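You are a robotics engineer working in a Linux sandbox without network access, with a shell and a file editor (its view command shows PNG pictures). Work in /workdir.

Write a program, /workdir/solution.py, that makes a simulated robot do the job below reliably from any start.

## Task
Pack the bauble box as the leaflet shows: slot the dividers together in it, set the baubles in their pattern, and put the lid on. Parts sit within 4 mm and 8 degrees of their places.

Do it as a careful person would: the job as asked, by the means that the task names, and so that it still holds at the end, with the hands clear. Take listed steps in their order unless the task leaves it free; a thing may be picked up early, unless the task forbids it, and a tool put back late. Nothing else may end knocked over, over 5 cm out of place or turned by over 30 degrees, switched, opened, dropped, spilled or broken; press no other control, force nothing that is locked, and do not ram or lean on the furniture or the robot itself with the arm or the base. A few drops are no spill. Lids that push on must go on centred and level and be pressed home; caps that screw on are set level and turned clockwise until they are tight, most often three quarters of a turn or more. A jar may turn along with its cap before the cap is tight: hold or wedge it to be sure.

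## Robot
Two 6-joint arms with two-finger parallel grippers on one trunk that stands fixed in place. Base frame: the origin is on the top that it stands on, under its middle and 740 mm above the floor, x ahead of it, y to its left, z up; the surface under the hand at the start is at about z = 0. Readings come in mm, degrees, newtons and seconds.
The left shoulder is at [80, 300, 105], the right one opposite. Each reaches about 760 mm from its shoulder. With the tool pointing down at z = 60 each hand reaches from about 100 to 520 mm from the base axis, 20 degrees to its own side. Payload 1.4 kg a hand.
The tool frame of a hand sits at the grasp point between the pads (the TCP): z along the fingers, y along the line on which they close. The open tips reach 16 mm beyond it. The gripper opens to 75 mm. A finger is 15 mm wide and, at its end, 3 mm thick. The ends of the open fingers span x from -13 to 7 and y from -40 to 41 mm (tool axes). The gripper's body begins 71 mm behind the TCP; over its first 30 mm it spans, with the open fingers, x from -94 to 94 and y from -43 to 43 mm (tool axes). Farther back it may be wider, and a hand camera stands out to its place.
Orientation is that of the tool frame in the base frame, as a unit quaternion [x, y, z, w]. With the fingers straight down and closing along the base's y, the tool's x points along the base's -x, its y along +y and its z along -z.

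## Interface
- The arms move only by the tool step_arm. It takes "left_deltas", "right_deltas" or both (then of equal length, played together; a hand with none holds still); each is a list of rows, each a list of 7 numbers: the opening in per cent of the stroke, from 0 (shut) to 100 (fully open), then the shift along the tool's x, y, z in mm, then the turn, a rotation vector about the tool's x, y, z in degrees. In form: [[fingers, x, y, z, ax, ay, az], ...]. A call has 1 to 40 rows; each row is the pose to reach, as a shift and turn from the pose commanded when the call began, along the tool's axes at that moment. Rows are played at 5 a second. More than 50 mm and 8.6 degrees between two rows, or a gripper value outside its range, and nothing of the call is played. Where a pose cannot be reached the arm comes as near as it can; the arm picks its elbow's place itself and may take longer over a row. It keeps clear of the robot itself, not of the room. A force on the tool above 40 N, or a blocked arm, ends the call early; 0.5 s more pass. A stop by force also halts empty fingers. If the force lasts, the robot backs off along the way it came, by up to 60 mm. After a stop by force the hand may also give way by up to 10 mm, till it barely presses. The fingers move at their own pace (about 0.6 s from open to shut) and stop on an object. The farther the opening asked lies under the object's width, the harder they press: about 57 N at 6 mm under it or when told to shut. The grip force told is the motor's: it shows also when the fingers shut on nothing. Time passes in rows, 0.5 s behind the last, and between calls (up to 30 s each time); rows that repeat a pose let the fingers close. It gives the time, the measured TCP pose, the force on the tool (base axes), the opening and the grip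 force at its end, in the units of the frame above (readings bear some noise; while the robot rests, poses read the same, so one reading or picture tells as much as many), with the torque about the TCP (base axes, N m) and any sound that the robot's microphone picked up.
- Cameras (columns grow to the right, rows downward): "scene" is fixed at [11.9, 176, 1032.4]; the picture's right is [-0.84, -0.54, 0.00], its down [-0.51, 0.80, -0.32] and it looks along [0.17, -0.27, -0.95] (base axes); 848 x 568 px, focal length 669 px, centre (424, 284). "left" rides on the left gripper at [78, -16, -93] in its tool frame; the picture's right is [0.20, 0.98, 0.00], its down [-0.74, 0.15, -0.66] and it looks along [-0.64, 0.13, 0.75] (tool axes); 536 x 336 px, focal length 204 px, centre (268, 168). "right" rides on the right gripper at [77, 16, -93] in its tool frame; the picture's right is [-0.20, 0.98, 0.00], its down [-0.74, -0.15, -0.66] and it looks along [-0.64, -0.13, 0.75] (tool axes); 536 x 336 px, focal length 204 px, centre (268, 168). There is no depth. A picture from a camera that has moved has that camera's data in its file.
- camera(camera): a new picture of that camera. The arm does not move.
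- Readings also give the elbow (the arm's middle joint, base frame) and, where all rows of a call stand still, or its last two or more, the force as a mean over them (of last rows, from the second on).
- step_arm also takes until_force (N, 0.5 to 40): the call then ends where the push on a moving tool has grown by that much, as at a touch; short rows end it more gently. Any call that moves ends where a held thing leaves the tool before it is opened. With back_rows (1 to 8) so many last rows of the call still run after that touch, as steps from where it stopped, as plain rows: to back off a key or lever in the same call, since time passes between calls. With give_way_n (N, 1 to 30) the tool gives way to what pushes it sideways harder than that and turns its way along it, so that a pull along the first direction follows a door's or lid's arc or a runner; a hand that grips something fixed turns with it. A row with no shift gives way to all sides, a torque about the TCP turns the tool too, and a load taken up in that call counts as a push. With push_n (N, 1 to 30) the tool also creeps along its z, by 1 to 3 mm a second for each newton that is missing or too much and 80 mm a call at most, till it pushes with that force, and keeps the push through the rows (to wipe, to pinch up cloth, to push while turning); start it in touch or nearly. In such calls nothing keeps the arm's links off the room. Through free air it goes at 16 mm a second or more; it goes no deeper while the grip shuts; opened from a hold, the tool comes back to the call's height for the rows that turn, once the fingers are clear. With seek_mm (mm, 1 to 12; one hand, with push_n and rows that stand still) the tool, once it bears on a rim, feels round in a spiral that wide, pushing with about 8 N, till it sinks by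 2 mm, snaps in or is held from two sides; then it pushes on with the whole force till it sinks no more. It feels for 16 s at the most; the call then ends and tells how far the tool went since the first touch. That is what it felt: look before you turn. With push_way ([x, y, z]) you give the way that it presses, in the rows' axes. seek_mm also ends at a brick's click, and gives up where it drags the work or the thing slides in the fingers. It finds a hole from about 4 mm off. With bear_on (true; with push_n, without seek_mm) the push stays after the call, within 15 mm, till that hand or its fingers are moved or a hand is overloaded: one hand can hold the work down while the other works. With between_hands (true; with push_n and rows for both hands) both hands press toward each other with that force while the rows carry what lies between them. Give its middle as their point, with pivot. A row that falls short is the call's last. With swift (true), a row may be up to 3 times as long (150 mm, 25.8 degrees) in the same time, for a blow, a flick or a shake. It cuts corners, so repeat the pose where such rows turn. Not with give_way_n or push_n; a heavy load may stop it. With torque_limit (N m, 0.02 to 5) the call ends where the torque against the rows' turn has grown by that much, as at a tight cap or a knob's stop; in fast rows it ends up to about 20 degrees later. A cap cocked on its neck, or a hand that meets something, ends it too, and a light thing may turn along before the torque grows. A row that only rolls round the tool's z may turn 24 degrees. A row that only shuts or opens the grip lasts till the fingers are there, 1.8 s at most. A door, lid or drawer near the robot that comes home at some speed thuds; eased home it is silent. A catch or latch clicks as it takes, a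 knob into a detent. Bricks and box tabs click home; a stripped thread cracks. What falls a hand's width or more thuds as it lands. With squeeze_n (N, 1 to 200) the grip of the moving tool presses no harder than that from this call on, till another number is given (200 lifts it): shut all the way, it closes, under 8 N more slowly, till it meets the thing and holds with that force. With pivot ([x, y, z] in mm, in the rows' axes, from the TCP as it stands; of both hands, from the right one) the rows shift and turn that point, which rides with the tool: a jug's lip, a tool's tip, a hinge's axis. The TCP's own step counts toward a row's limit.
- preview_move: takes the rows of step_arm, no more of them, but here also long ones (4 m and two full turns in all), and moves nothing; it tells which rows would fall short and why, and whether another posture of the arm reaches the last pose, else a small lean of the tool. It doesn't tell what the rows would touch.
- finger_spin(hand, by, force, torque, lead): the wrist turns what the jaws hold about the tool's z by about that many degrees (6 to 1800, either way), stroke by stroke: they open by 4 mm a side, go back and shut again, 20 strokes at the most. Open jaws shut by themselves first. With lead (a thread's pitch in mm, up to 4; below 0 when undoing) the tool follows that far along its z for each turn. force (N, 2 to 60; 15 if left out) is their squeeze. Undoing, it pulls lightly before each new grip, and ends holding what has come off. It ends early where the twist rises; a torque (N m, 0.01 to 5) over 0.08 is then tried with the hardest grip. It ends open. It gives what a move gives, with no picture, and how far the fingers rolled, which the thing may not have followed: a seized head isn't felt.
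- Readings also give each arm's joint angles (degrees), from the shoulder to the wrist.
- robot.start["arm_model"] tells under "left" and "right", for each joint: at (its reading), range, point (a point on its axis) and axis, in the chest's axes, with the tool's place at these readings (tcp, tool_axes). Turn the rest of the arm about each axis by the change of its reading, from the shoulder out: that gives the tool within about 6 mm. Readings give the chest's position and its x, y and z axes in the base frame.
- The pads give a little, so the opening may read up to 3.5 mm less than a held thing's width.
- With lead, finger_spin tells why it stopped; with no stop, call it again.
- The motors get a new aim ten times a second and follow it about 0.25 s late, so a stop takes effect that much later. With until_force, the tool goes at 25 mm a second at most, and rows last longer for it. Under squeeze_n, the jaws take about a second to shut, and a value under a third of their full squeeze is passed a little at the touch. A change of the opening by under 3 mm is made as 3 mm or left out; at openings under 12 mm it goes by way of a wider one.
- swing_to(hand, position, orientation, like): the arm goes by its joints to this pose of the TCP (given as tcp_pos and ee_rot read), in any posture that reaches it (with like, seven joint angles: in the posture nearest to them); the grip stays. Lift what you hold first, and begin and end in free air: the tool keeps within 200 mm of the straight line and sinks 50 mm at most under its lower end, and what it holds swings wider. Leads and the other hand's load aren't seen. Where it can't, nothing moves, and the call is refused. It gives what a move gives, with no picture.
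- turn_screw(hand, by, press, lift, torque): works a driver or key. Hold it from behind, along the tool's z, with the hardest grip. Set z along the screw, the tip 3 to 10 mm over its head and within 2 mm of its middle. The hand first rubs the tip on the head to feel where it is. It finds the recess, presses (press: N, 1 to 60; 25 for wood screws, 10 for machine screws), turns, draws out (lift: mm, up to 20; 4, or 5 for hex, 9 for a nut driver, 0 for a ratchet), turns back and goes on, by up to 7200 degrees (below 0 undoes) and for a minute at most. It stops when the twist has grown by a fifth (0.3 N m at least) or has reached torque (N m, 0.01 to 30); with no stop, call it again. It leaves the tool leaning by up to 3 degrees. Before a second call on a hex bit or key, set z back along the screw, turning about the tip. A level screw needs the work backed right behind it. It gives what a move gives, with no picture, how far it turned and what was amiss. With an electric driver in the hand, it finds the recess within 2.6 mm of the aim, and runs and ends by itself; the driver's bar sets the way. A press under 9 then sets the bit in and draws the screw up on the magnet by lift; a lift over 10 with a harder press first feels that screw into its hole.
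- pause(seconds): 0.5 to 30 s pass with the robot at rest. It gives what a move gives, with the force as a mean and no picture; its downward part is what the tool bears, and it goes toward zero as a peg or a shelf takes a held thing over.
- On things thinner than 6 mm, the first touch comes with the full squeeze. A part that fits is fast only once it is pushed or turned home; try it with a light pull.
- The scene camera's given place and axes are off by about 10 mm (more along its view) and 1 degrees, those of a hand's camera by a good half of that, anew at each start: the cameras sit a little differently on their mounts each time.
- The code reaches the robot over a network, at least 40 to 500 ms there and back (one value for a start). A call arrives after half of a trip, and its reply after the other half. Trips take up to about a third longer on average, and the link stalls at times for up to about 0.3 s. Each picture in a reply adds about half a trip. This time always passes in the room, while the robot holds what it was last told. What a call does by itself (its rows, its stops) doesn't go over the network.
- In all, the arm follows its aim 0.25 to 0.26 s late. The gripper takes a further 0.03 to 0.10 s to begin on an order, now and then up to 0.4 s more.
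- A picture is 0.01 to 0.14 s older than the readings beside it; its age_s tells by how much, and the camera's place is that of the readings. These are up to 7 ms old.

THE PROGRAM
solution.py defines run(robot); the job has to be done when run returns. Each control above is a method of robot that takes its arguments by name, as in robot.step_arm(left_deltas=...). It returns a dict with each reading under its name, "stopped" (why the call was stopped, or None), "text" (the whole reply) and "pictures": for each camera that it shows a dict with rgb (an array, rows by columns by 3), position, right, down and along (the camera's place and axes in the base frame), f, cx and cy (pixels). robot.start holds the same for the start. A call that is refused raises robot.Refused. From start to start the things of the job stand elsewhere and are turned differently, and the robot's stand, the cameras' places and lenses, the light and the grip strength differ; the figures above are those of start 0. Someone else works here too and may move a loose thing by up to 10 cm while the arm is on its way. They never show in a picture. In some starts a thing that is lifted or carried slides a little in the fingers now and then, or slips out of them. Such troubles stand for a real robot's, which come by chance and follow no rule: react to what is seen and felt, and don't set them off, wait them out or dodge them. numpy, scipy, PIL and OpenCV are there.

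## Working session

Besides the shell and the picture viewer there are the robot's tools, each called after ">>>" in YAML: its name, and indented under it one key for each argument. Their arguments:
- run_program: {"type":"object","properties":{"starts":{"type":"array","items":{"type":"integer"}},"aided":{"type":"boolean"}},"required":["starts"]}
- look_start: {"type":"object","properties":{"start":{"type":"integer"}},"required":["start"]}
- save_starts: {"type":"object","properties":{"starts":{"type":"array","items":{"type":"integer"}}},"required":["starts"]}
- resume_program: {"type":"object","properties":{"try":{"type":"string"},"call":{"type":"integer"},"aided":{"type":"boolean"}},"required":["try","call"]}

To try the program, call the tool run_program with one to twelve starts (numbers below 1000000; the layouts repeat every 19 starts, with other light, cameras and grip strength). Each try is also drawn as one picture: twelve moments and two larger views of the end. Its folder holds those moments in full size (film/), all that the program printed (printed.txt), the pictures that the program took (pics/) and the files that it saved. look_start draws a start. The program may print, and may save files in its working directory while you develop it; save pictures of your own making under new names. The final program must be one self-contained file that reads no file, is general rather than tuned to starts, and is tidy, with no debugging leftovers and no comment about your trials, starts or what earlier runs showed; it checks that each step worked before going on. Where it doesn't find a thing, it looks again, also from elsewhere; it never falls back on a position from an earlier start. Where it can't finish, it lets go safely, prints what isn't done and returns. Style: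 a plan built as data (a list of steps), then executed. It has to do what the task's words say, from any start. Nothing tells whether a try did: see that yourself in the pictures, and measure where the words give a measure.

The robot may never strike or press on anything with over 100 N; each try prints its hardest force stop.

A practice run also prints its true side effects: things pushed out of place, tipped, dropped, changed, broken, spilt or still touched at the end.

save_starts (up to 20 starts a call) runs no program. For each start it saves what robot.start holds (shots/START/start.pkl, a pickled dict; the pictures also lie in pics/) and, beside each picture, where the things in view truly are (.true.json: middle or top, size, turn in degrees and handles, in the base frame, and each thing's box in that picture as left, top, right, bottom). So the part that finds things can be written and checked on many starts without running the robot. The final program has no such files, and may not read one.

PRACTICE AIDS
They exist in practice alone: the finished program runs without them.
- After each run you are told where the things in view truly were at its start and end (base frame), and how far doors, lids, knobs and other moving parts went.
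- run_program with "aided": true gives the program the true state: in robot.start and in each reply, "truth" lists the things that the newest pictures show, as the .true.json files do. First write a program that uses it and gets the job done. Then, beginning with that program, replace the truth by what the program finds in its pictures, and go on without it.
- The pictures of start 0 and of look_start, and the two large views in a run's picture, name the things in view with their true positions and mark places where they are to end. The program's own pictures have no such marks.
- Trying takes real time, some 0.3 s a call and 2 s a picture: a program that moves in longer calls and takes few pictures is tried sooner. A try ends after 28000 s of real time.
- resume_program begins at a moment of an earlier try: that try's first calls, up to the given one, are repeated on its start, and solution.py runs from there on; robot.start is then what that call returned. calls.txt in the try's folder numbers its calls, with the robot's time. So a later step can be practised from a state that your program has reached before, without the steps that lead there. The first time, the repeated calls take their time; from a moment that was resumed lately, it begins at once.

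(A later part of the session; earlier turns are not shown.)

```bash
cd /workdir && cat src/things.py src/world.py
```

```text
# The parts: how each kind is seen, held, set in and checked.

Jaws = collections.namedtuple("Jaws", "open release squeeze least most")


class Thing:
    """A part of the job at the pose where it was last seen. A hold is a tool pose in the part's own frame."""

    HEADROOM = 4.0

    def __init__(self, colour, pose, doubt=0.0):
        self.colour, self.pose, self.doubt, self.failures, self.tried = colour, pose, doubt, 0, []
        self.name, self.askew = f"the {colour} {self.NAME}", False

    @property
    def place(self):
        return self.pose[:3, 3]

    def same_as(self, other):
        """Whether another sighting of such a part must be of this one."""
        return np.linalg.norm(other.place - self.place) < 30.0

    def merge(self, other):
        """Takes in another sighting of the same part; true if it has moved."""
        shifted = np.linalg.norm(other.place - self.place) > 3.0 + 2.0 * (self.doubt + other.doubt)
        if shifted or other.doubt < 1.3 * self.doubt:
            self.pose, self.doubt = other.pose, other.doubt
        return shifted

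    def lay(self, pose):
        self.pose, self.doubt = pose, 3.0

    def lift(self, pose):
        """How far the part has to rise from a pose to pass over everything."""
        lowest = (apply(pose, self.COVER[:, :3])[..., 2] - self.COVER[:, 3]).min(axis=-1)
        return np.maximum(ALL_BELOW + self.HEADROOM - lowest, 36.0)

    def shunned(self, poses):
        """A cost for tool poses that are turned much like those with which it couldn't be taken."""
        likeness = (np.sum(poses[..., :3, :3] * old[:3, :3], axis=(-1, -2)) for old in self.tried)
        return sum(40.0 * ramp(value, 2.85, 3.0) for value in likeness)

    def past_helping(self):
        return self.failures + len(self.tried) >= 5

    def missing(self, view, solids):
        """Whether the picture shows its place without it."""
        spots, eye = apply(self.pose, self.SPOTS), view.pose[:3, 3]
        pixels = view.project(spots)
        sight = view.clear(pixels) & (solids.gaps(np.linspace(spots, eye, 60)[1:]) > 0).all(axis=0)
        if np.linalg.norm(self.place - eye) > 400 or sight.mean() < 0.6:
            return False
        return sample(cv2.dilate(view.shade(self.colour), np.ones((5, 5), np.uint8)), pixels)[sight].mean() < 0.15

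    def sights(self):
        return -UP[None]

    def sure(self):
        return True

    def clamped(self, in_hand):
        return in_hand

    def in_hand(self, view, guess):
        return guess

    @staticmethod
    def set_down(arm, pose):
        return come_down(arm, pose, 14.0)

    @staticmethod
    def make_fast(arm, put):
        """What is left to do for a part in its place, once it is let go."""


class Divider(Thing):
    NAME, JAWS, DISTANCES = "divider", Jaws(30.0, 14.0, 200, 0.6, 6.0), (190, 230, 280)
    SAME = frame(rz([0.0, 180.0]))
    COVER = np.array([[x, 0, z, 6] for x in np.linspace(-63, 63, 7) for z in (6, 34)], float)
    CORNERS = grid((-DIVIDER_HALF, DIVIDER_HALF), (-DIVIDER_THICK, DIVIDER_THICK), (0, DIVIDER_HEIGHT)).T
    SPOTS = grid((-55, -40, -8, 8, 40, 55), (0,), (24, 34)).T

    @classmethod
    def find(cls, world, view, colour):
        return [cls.seen_in(fit, colour) for fit in find_dividers(view, colour, world.open_ground(view, cls))]

    @classmethod
    def seen_in(cls, fit, colour):
        """Where only one end shows, that may as well be a notch, and its place is in doubt."""
        doubt = np.linalg.norm(fit.pose[:3, 3]) / 200 + (LANE if fit.hits[:2].min() < 2 else 0.0)
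        return cls(colour, levelled(fit.place, GROOVE_FLOOR), doubt)

    def same_as(self, other):
        return (np.abs(apply(inverse(self.pose), other.place)[:2]) < [110.0, 22.0]).all()

    def sure(self):
        return self.doubt < LANE

    @staticmethod
    def solids(pose):
        return [block(pose, (DIVIDER_HALF, DIVIDER_THICK), DIVIDER_HEIGHT)]

    def sights(self):
        return np.array([unit(side * 0.75 * self.pose[:3, 1] - UP) for side in (-1, 1)])

    def edge_on(self, view):
        return abs(unit(apply(inverse(self.pose), view.pose[:3, 3]))[1]) < 0.3

    def missing(self, view, solids):
        return not self.edge_on(view) and super().missing(view, solids)

    def refit(self, world, view):
        """Measures the part anew in a close picture; false if that fails."""
        if self.edge_on(view):
            return False
        if world.in_box(self.place):
            return self.fit_top(view)
        fit = fit_standing_divider(view, self.pose, self.colour, (5, 3, 2), 5.0)
        if fit is not None:
            seen = self.seen_in(fit, self.colour)
            self.pose, self.doubt = seen.pose, min(self.doubt, seen.doubt)
        return fit is not None

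    def fit_top(self, view):
        """Measures it by its top edge alone, as in the box, where it is free only in height."""
        guess = inverse(view.pose) @ self.pose
        top = [edge for edge in divider_edges(self.colour, 0.0)(guess) if edge.out[2] > 0]
        fit = Fit(view, guess, top, [0.1, 4.0, 0.1, 0.1, 0.1, 8.0], (9, 4, 2), view.covered())
        if fit.support > 0.5:
            self.pose = fit.place
        return fit.support > 0.5

    @staticmethod
    def holds():
        """Holds by the top edge, and their costs: the camera should have the near end in sight."""
        pitch, along = grid(range(-25, 51, 5), range(-12, 13, 4))
        turn = hand_turn(0 * pitch, pitch)
        holds = frame(turn, np.c_[along, 0 * along, 23 + 0 * along] - turn @ [1.0, 0.0, 16.0])
        near_end = apply(inverse(holds), [-DIVIDER_HALF, 0, 25])[:, 0]
        return holds, np.abs(pitch - 8) / 8 + 5 * ramp(near_end, 58, 72)

    def clamped(self, in_hand):
        """The pads lay a flat part into their own plane."""
        normal = in_hand[:3, 1]
        onto = np.array([0.0, np.sign(normal[1]), 0.0])
        return frame(rot(unit(np.cross(normal, onto)) * angle_between(normal, onto)) @ in_hand[:3, :3],
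                     in_hand[:3, 3] * [1, 0, 1])

    @staticmethod
    def set_down(arm, pose):
        """Feels for the groove, which is hardly wider than the divider."""
        return any(slide_home(arm, moved(pose, shift * pose[:3, 1]), 16.0, (3.0,), 4.0, 6.0)
                   for shift in (0.0, -1.2, 1.2, 0.0, -2.4, 2.4))

    @staticmethod
    def set_in(arm, put):
        """Lowers it till its slot holds it. One that has slid in the fingers goes in cocked, and sticks early."""
        for shift in (0.0, 2.5, -2.5):
            slide_home(arm, moved(put, shift * np.cross(put[:3, 1], UP)), 55.0, (43.0, 29.0, 10.0), 7.0, 7.0)
            if arm.pose[2, 3] < put[2, 3] + (36.0 if arm.held.slid() else 15.0):
                return True
        return False

    @staticmethod
    def make_fast(arm, put):
        """Presses it home by its top edge, with the shut fingertips."""
        arm.line(arm.above(put, 55.0))
        arm.set_grip(0.0)
        come_down(arm, arm.above(put, 17.0), 26.0)
        arm.press(12.0)
        rise(arm)

    def sits(self, world, place):
        """Whether its top edge runs where it should."""
        ends, earlier = np.outer([-1, 1], [60.0 if self.colour == "red" else LANE, 0, 0]), []
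        for _ in range(3):
            self.pose = place
            view, box = world.look_at_box(apply(place, DIVIDER_HEIGHT * UP), (200, 240, 290), self.sights(), earlier)
            earlier.append(view.sight)
            self.pose = box @ place
            if self.fit_top(view) and np.abs(apply(inverse(box @ place) @ self.pose, ends)[:, 2]).max() < 3.5:
                return True
        return False


class Bauble(Thing):
    NAME, JAWS, DISTANCES = "bauble", Jaws(22.0, 18.0, 12, 5.0, 13.0), (150, 175, 200, 240, 290)
    SAME = frame(rz(np.arange(0.0, 360.0, 10.0)))
    COVER = np.array([[0, 0, 0, BALL]], float)
    CORNERS = (BALL + 1) * unit(grid(*[(-1, -0.4, 0.4, 1)] * 3).T)
    SPOTS, UNDER_FINGERS = grid(*[(-7, 7)] * 3).T, 19.8

    def __init__(self, colour, pose, doubt):
        super().__init__(colour, pose, doubt)
        self.evidence = np.zeros(len(CAP_AXES))

    @classmethod
    def find(cls, world, view, colour):
        return [cls(colour, frame(None, sphere.centre), sphere.doubt / 2)
                for sphere in find_spheres(view, colour, world.open_ground(view, cls)) if world.rested(sphere)]

    @property
    def axis(self):
        return self.pose[:3, 2]

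    def merge(self, other):
        turn, shifted = self.pose[:3, :3], super().merge(other)
        self.pose = frame(turn, self.place)
        if shifted:
            self.lay(other.pose)
        return shifted

    def lay(self, pose):
        super().lay(pose)
        self.evidence = np.zeros(len(CAP_AXES))

    @staticmethod
    def solids(pose):
        return [ball(pose[:3, 3], BALL), ball(apply(pose, 19.5 * UP), 6.0)]

    @property
    def tilt(self):
        return angle_between(self.axis, UP)

    def sights(self):
        """From above at first; then toward the cap, which can be placed well only against the ball."""
        return -unit(1.1 * UP + self.axis)[None]

    def refit(self, world, view):
        """Measures its place, and adds to the evidence on where its cap points."""
        boxed = world.in_box(self.place)
        sphere = Sphere(view, self.place, self.colour, 0.3, world.hider(view), boxed)
        if world.rested(sphere):
            self.merge(Bauble(self.colour, frame(None, sphere.centre), sphere.doubt / 2))
        elif boxed and occupant(view, self.place, world.hider(view)) == self.colour:
            sphere.centre = self.place
        else:
            return False
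        if not boxed or angle_between(sphere.ray, -UP) < 30.0:
            self.evidence = self.evidence + cap_evidence(sphere, 24.0 if boxed else 34.0)
        axis = best_axis(self.evidence) if self.evidence.any() else self.axis
        upright = angle_between(axis, UP) < (5.0 if world.rest_height(self.place) in (IN_DIMPLE, IN_BOX) else 15.0)
        self.pose, self.doubt = frame(turn_onto(UP if upright else axis), sphere.centre), sphere.doubt / 2
        return True

    def sure(self):
        return self.evidence.max() > 1.7

    @staticmethod
    def holds():
        """Holds by the cap, with the fingers' corners down on the ball, and their costs."""
        pitch = np.arange(10.0, 56.0, 5.0)
        back, height = np.interp(pitch, [30, 45, 55], [4.7, 2.8, 1.0]), np.interp(pitch, [15, 25], [17.2, 16.7])
        turn = hand_turn(0 * pitch, pitch)
        holds = frame(turn, np.c_[-back, 0 * back, height] - turn @ (FINGER_END * [1, 0, 1]))
        return holds, ((pitch - 15) / 8) ** 2

    def clamped(self, in_hand):
        """The fingers' corners tip it away from themselves a little."""
        return frame(ry(1.0) @ in_hand[:3, :3], in_hand[:3, 3])

    def in_hand(self, view, guess):
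        """The held bauble in the tool frame; where it hangs by its cap, some of a shift comes from a swing."""
        centre, by_cap = apply(view.tool, guess[:3, 3]), view.opening < self.JAWS.most
        sphere = Sphere(view, centre, self.colour, 0.3)
        if sphere.support < 0.5 or sphere.filled < 0.5:
            return guess
        along = (centre - sphere.free) @ sphere.ray * sphere.doubt ** 2 / (sphere.doubt ** 2 + 1.0)
        if by_cap:
            spoke = sphere.free + along * sphere.ray - apply(view.tool, FINGER_END * [1, 0, 1])
            short = (self.UNDER_FINGERS - np.linalg.norm(spoke)) / max(unit(spoke) @ sphere.ray, 0.4)
            along += 0.3 * np.clip(short, -3, 3)
        seen = apply(inverse(view.tool), sphere.free + along * sphere.ray)
        return frame(ry(0.6 * by_cap * np.cross(seen - guess[:3, 3], guess[:3, 2])[1]) @ guess[:3, :3], seen)

    @staticmethod
    def set_in(arm, put):
        return come_down(arm, moved(put, 1.0 * UP), 42.0, 10.0)

    def sits(self, world, place):
        """Whether it stands upright in the middle of its cell."""
        evidence, offsets, earlier = 0.0, [], []
        for _ in range(3):
            view, box = world.look_at_box(place[:3, 3], self.DISTANCES, earlier=earlier)
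            earlier.append(view.sight)
            self.lay(box @ place)
            sphere = Sphere(view, self.place, self.colour, 0.3, world.hider(view), True)
            sphere.centre = sphere.at_height(self.place[2], 0.0)
            evidence = evidence + cap_evidence(sphere, 16.0)
            offsets.append(np.linalg.norm(sphere.centre - self.place))
            if evidence.max() > 1.5 and angle_between(best_axis(evidence), UP) < 5.5 and np.mean(offsets) < 3.4:
                return True
        return False


class Lid(Thing):
    NAME, JAWS, DISTANCES = "lid", Jaws(44.0, 36.0, 40, 18.0, 27.0), (220, 260, 310)
    SAME, HEADROOM = frame(rz([0.0, 90.0, 180.0, 270.0])), 38.0
    COVER = np.array([[x, y, 10, 10] for x in np.linspace(-67, 67, 5) for y in np.linspace(-67, 67, 5)], float)
    CORNERS = np.vstack([[KNOB_HEIGHT * UP + KNOB * grid(*[(-1, 1)] * 3).T],
                         apply(SAME, grid((LID_WINDOW, LID_HALF), (-LID_HALF, LID_HALF), (0, LID_TOP)).T),
                         apply(SAME, grid((0, LID_HALF), (-RIBBON, RIBBON), (LID_TOP - 2, LID_TOP)).T)])
    SPOTS = apply(SAME, [[68, y, LID_TOP] for y in (-50, -25, 25, 50)]).reshape(-1, 3)

    @classmethod
    def find(cls, world, view, colour):
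        fit = find_lid(view)
        return [] if fit is None else [cls(colour, fit.place, np.linalg.norm(fit.pose[:3, 3]) / 200)]

    def same_as(self, other):
        return True

    @staticmethod
    def solids(pose):
        return [block(pose, (LID_HALF, LID_HALF), LID_TOP), ball(apply(pose, KNOB_HEIGHT * UP), KNOB)]

    def refit(self, world, view):
        fit = fit_lid(view, self.pose, (4, 4, 6, 10, 10, 6))
        if fit is not None:
            self.pose = fit.place
        return fit is not None

    @staticmethod
    def holds():
        """Holds by the knob, and their costs."""
        heading, pitch = grid(range(0, 90, 10), range(0, 41, 5))
        turn = hand_turn(heading, pitch)
        return frame(turn, KNOB_HEIGHT * UP - turn @ [0.0, 0.0, 8.0]), pitch / 6

    def in_hand(self, view, guess):
        fit = fit_lid(view, view.tool @ guess, (6, 6, 6, 5, 5, 5))
        return guess if fit is None else inverse(view.tool) @ fit.place

    @staticmethod
    def set_in(arm, put):
        return slide_home(arm, put, 22.0, (10.0,), 22.0, 4.0)

    def sits(self, world, place):
        """Whether it lies level, as deep as it goes."""
        self.pose, earlier = world.box @ place, []
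        for _ in range(3):
            view = world.look_at(apply(self.pose, LID_TOP * UP), self.DISTANCES, earlier=earlier)
            earlier.append(view.sight)
            if self.refit(world, view):
                corners = apply(self.pose @ self.SAME, [LID_HALF, LID_HALF, 0.0])[:, 2] - place[2, 3]
                return np.abs(corners).max() < 3.5
        return False


# What is known of the table.

PARKED = np.array([-40.0, -15.0, 100.0, 70.0, 90.0, 0.0])
< truncated lines 355-435 >
...m(thing.place - apply(self.box, step.place[:3, 3])) < 15.0

    def held(self):
        """The grasp of the hand that holds a part, if one does."""
        return self.arms["left"].held or self.arms["right"].held

    def rest_height(self, place):
        """How high the centre of a bauble lies that rests at a place."""
        if self.in_box(place):
            return IN_BOX
        if any(np.linalg.norm(dimple[:2] - place[:2]) < 12 for dimple in self.dimples):
            return IN_DIMPLE
        on_board = any((np.abs(apply(inverse(board), place)[:2]) < BOARD_HALF).all() for board in self.boards.values())
        return BOARD_TOP + BALL if on_board else ON_TABLE

    def park(self, arm):
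        if np.abs(arm.joints - PARKED).max() > 5.0:
            arm.go(PARKED, self.overhead(arm))

    def go(self, arm, goal, **options):
        """Takes an arm through free air, with the other one out of its way."""
        self.park(arm.fellow)
        arm.go(goal, self.overhead(arm), **options)

    def look_at(self, target, distances, sights=(-UP,), earlier=(), rays=(15, 24)):
        """Pictures a target along one of the sights, as nearly as may be, and not along the earlier ones."""
        options, apart = [], 12.0 if self.in_box(target) else 32.0
        for arm in [self.held().arm] if self.held() else self.arms.values():
            q, sight, distance = viewpoints(arm, target, self.overhead(arm, parked=True), distances, rays)
            cost = 0.5 * angle_between(sight[:, None], np.array(sights)).min(axis=1) + 0.15 * distance
            cost += 3.0 * (travel(arm.joints, q) + travel(arm.fellow.joints, PARKED))
            for old in earlier:
                cost += 1.2 * np.maximum(apart - angle_between(sight, old), 0.0)
            options += [(cost.min(), arm.side, q[np.argmin(cost)])] if len(q) else []
        if not options:
            raise Failure("no camera can get a view of that place")
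        _, side, goal = min(options)
        self.go(self.arms[side], goal)
        view = (self.held() or self.arms[side]).look()
        view.sight = unit(target - view.pose[:3, 3])
        return view

    def circle_box(self, arm):
        """Pictures the box from postures that differ, until the arm's errors are known; gives the views."""
        views, done, lost = [], [], self.box is None
        places = itertools.cycle([(320, 60), (300, 200), (300, -100), (200, 60), (400, 60)])
        for distance in (380, 200, 300, 220, 260, 200, 330, 240, 300, 200, 280, 340):
            if self.calibration.knows(arm):
                break
            self.park(arm.fellow)
            target = np.r_[next(places), BOX_HEIGHT] if lost else self.box[:3, 3] + BOX_HEIGHT * UP
            distances = [380] if lost else [distance, distance + 90]
            q, sight, _ = viewpoints(arm, target, self.overhead(arm), distances, [20])
            if not len(q):
                continue
            novelty = np.min([np.linalg.norm((q - old) * [1, 1, 1, 0.7, 1, 0.4], axis=1) for old in done]
                             + [np.full(len(q), 55.0)], axis=0)
            done.append(q[np.argmax(novelty - 0.6 * angle_between(sight, -UP) - 6.0 * travel(arm.joints, q))])
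            self.go(arm, done[-1])
            views.append(arm.look())
            self.calibration.see_tips(arm, views[-1])
            fit = find_box(views[-1], rough=True)
            lost = fit is None and (self.box is None or not lost)
            if fit is not None:
                self.calibration.see_box(arm, fit)
                self.box = levelled(arm.pose @ arm.mount @ fit.pose)
        return views

    def calibrate(self):
        """Learns both arms' errors from views of the box, and gives the views."""
        for arm in self.arms.values():
            arm.swing(arm.joints)
        views = [view for arm in 2 * list(self.arms.values()) for view in self.circle_box(arm)]
        for arm in self.arms.values():
            if not self.calibration.knows(arm, 2, 0):
                raise Failure(f"the {arm.side} camera didn't find the box")
        for view in views:
            view.tool = view.arm.errors.tool(*view.state)
            view.pose = view.tool @ view.arm.mount
        return views

    def see_box(self, view, anywhere=True):
        """The box as this picture has it, or None; keeps track of its place and of the way that its guides run."""
        fit = fit_box(view, self.box, False, (10, 5, 3, 2), True) if self.wanted(Divider, "green") == 0 else None
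        fit = fit or fit_box(view, self.box, False, (10, 5, 3, 2)) or (find_box(view) if anywhere else None)
        if fit is None:
            return None
        place = fit.place @ frame(rz(90.0 * np.round(wrap(yaw_of(self.box) - yaw_of(fit.place)) / 90.0)))
        if not self.packed:
            (red, seen), (other_red, other_seen) = (lane_redness(view, place @ frame(rz(turn))) for turn in (0, 90))
            self.lanes = min(self.lanes, 1.0) + red / (seen + 10.0) - other_red / (other_seen + 10.0)
            if self.lanes < 0.0:
                place, self.lanes = place @ frame(rz(90)), -self.lanes
        self.box = levelled(place)
        return place

    def box_stays(self, view):
        """Whether a picture from close by still shows the box where it was."""
        fit = fit_box(view, self.box, False, (10, 5, 3, 2))
        return fit is not None and np.linalg.norm(fit.place[:3, 3] - self.box[:3, 3]) < 12.0

    def look_at_box(self, spot=(0.0, 0.0, BOX_HEIGHT), distances=(200, 240, 290), sights=(-UP,), earlier=()):
        """A picture of a spot in the box, and the box as it has it. The sights are given in the box's axes."""
        earlier, wide = list(earlier), False
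        for _ in range(6):
            target = apply(self.box, spot)
            view = self.look_at(target, (330, 390) if wide else distances, sights @ self.box[:3, :3].T, earlier)
            place = self.see_box(view)
            if place is not None and not wide and np.linalg.norm(apply(place, spot) - target) < 25.0:
                self.see_cells(view, place)
                return view, place
            wide, earlier = place is None, earlier + [view.sight] * (place is None)
        raise Failure("the box isn't to be seen")

    def see_cells(self, view, box):
        """Takes note of baubles that have fallen onto the box or into it."""
        over = (np.abs((MAP - box[:2, 3]) @ box[:2, :2]) < BOX_HALF).all(axis=2)
        for colour in self.missed():
            for sphere in find_spheres(view, colour, over, PERCHED):
                if sphere.doubt < 3.0:
                    self.take_in(Bauble(colour, frame(None, sphere.centre), sphere.doubt / 2))
        for step in self.parts:
            if step.kind is Bauble and step not in self.packed:
                centre = apply(box, step.place[:3, 3])
                if (colour := occupant(view, centre, self.hider(view))) in self.missed():
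                    self.take_in(Bauble(colour, frame(None, centre), 3.0))

    def missed(self):
        """Once the dividers are in, the colours of which a bauble is missing."""
        return [colour for colour in LOOKS if self.lacks(Bauble, colour) and self.wanted(Divider, "green") == 0]

    def lose(self, thing):
        """Forgets a part that isn't where it was; it is looked for around there."""
        self.loose = [other for other in self.loose if other is not thing]
        self.unseen += bump(thing.place, 90.0)

    def wanted(self, kind, colour):
        """How many such parts are still to be packed."""
        return sum(step.kind is kind and step.colour == colour and step not in self.packed for step in self.parts)

    def known(self, kind, colour):
        return [thing for thing in self.loose if isinstance(thing, kind) and thing.colour == colour]

    def lacks(self, kind, colour):
        return len(self.known(kind, colour)) < self.wanted(kind, colour)

    def all_known(self):
        return not any(self.lacks(step.kind, step.colour) for step in self.parts)

    def open_ground(self, view, kind):
        """The cells of the map on which such a loose part may be looked for in this picture."""
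        spots = np.dstack([MAP, np.full(MAP.shape[:2], 24.0)])
        taken = ROBOT_FEET + [block(self.box, (BOX_HALF + 8,) * 2, 60)]
        taken += [ball(apply(lid.pose, 10 * UP), 45.0) for lid in self.known(Lid, "pink")]
        if kind is Bauble:
            taken += [block(thing.pose, (DIVIDER_HALF, 8.0), 60) for thing in self.loose if isinstance(thing, Divider)]
        if len(self.boards) == 2:
            middle = np.mean([board[1, 3] for board in self.boards.values()])
            taken.append(block(frame(None, [self.leaflet_foot + 200, middle, 0]), (200, 270), 60))
        back, eye = inverse(self.box), view.pose[:3, 3]
        hidden = shadowed(apply(back, spots.reshape(-1, 3)), apply(back, eye), wall_blocks()).reshape(MAP.shape[:2])
        free = (Solids(taken).gaps(spots) > 6.0) & (np.linalg.norm(spots - eye, axis=2) < 480)
        return free & ~hidden if kind is Bauble else free

    def see_table(self, view):
        """Keeps track of how far the table is known to reach, and of where it has been looked over."""
        table, sight = view.from_above(np.float32(view.table), 0.0)
        rows = np.nonzero((cv2.erode(table, np.ones((3, 3), np.uint8)) > 0.9).sum(axis=0) > 15)[0]
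        self.left_edge = max([self.left_edge, *MAP[0, rows, 1]])
        distance = np.linalg.norm(np.dstack([MAP, 0 * table]) - view.pose[:3, 3], axis=2)
        self.unseen *= 1.0 - 0.85 * cv2.erode(sight, np.ones((17, 17), np.uint8)) * ramp(-distance, -520, -380)
        wood = view.from_above(view.shade("wood"), BOARD_TOP)[0]
        self.wood = np.maximum(self.wood, cv2.erode(wood, np.ones((3, 3), np.uint8)))

    def note(self, view):
        """Brings what is known of the loose parts up to date with a picture. Baubles wait till the boards are known."""
        other = view.arm.fellow.solids(view.other_joints, 0.0)
        for thing in self.loose:
            if thing.missing(view, self.around(thing, other)):
                self.lose(thing)
        sorts = dict.fromkeys((step.kind, step.colour) for step in self.parts if step not in self.packed)
        for kind, colour in sorted(sorts, key=lambda sort: sort[0] is Bauble):
            if kind is Bauble and len(self.boards) < 2:
                self.unread.append(view)
                break
            for thing in kind.find(self, view, colour):
                if Solids(other).gaps(np.linspace(thing.place, view.pose[:3, 3], 20)).min() > 0:
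                    self.take_in(thing)
            if kind is Divider and not any(step.colour == colour for step in self.packed):
                self.place_board(colour)

    def take_in(self, thing):
        for old in self.known(type(thing), thing.colour):
            if old.same_as(thing):
                return old.merge(thing)
        self.loose.append(thing)

    def rested(self, sphere):
        """Sets a sighted bauble down on what lies under it; false if its outline speaks against every such place."""
        heights = np.array([IN_DIMPLE, IN_BOX, ON_TABLE, BOARD_TOP + BALL])
        heights = [z for z in heights if self.rest_height(sphere.at_height(z, 0.0)) == z and sphere.sound(z, z)]
        if heights:
            sphere.centre = sphere.at_height(min(heights, key=lambda z: abs(z - sphere.free[2])))
        return bool(heights) or (sphere.doubt < 3.0 and sphere.sound(ON_TABLE, PERCHED[1]))

    def place_board(self, colour):
        """Two dividers in their grooves tell where their board and its dimples are; the leaflet stands behind."""
        for first, second in itertools.combinations(self.known(Divider, colour), 2):
            if np.abs(np.abs(apply(inverse(first.pose), second.place)) - [0, 48, 0]).max() < 8:
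                yaw = np.mean([wrap(yaw_of(divider.pose) + 90.0, 180.0) for divider in (first, second)])
                middle = flat_pose(*(first.place + second.place)[:2] / 2, 0.0, yaw)
                self.boards[colour] = middle @ frame(None, [-BOARD_TO_GROOVES, 0, 0])
                self.leaflet_foot = max(apply(board, [158.0, 0, 0])[0] for board in self.boards.values())
                if colour == "green":
                    self.dimples = list(apply(self.boards[colour], DIMPLES))

    def inspect(self, thing):
        """Looks closely at a loose part; one that can't be made out there is forgotten."""
        earlier, seen = [], False
        for _ in range(3):
            view = self.look_at(thing.place, thing.DISTANCES, thing.sights(), earlier)
            earlier.append(view.sight)
            self.note(view)
            if thing not in self.loose:
                return False
            seen = thing.refit(self, view) or seen
            if seen and thing.sure():
                break
        if not seen:
            self.lose(thing)
        return seen

    def search(self, enough, looks=12):
        """Looks into the box, then over the table, each time where least is known of it, until enough is found."""
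        for spot in grid((-LANE, LANE), (-LANE, LANE), (IN_BOX,)).T:
            if self.missed() and not enough():
                self.look_at_box(spot)
        for _ in range(looks):
            if enough():
                break
            for board in self.boards.values():
                self.wood *= (np.abs((MAP - board[:2, 3]) @ board[:2, :2]) > np.add(BOARD_HALF, 25.0)).any(axis=2)
            ground = (MAP[..., 0] < self.leaflet_foot + 20) & (MAP[..., 1] < self.left_edge + 60)
            weight = cv2.GaussianBlur(np.float32((self.unseen + 3.0 * self.wood) * ground), (0, 0), 20.0)
            spot = np.r_[MAP[np.unravel_index(np.argmax(weight), weight.shape)], 20.0]
            earlier = [sight for old, sight in self.lookouts if np.linalg.norm(old - spot) < 130]
            self.unseen *= 1.0 - 0.5 * bump(spot, 70.0)
            self.wood *= 1.0 - 0.5 * bump(spot, 70.0)
            try:
                view = self.look_at(spot, (270, 310, 360), [unit([0.4, 0.0, -1.0])], earlier[-3:], (20, 28))
            except Failure:
                continue
            self.lookouts.append((spot, view.sight))
            self.see_box(view, anywhere=False)
            self.see_table(view)
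            self.note(view)
        return enough()

    def survey(self):
        """Finds the box, then the boards by their dividers, then the other parts."""
        views = self.calibrate()
        self.unseen = bump(self.box[:3, 3] + [40, 0, 0], (170, 330))
        for view in views:
            self.see_box(view)
            self.see_table(view)
            self.note(view)
        self.unseen = np.sqrt(self.unseen * bump(self.box[:3, 3] + [40, 0, 0], (170, 330)))
        if not self.search(lambda: len(self.boards) == 2, 20):
            raise Failure("the dividers aren't to be found")
        while self.unread:
            self.note(self.unread.pop(0))
        self.search(self.all_known, 6)
```

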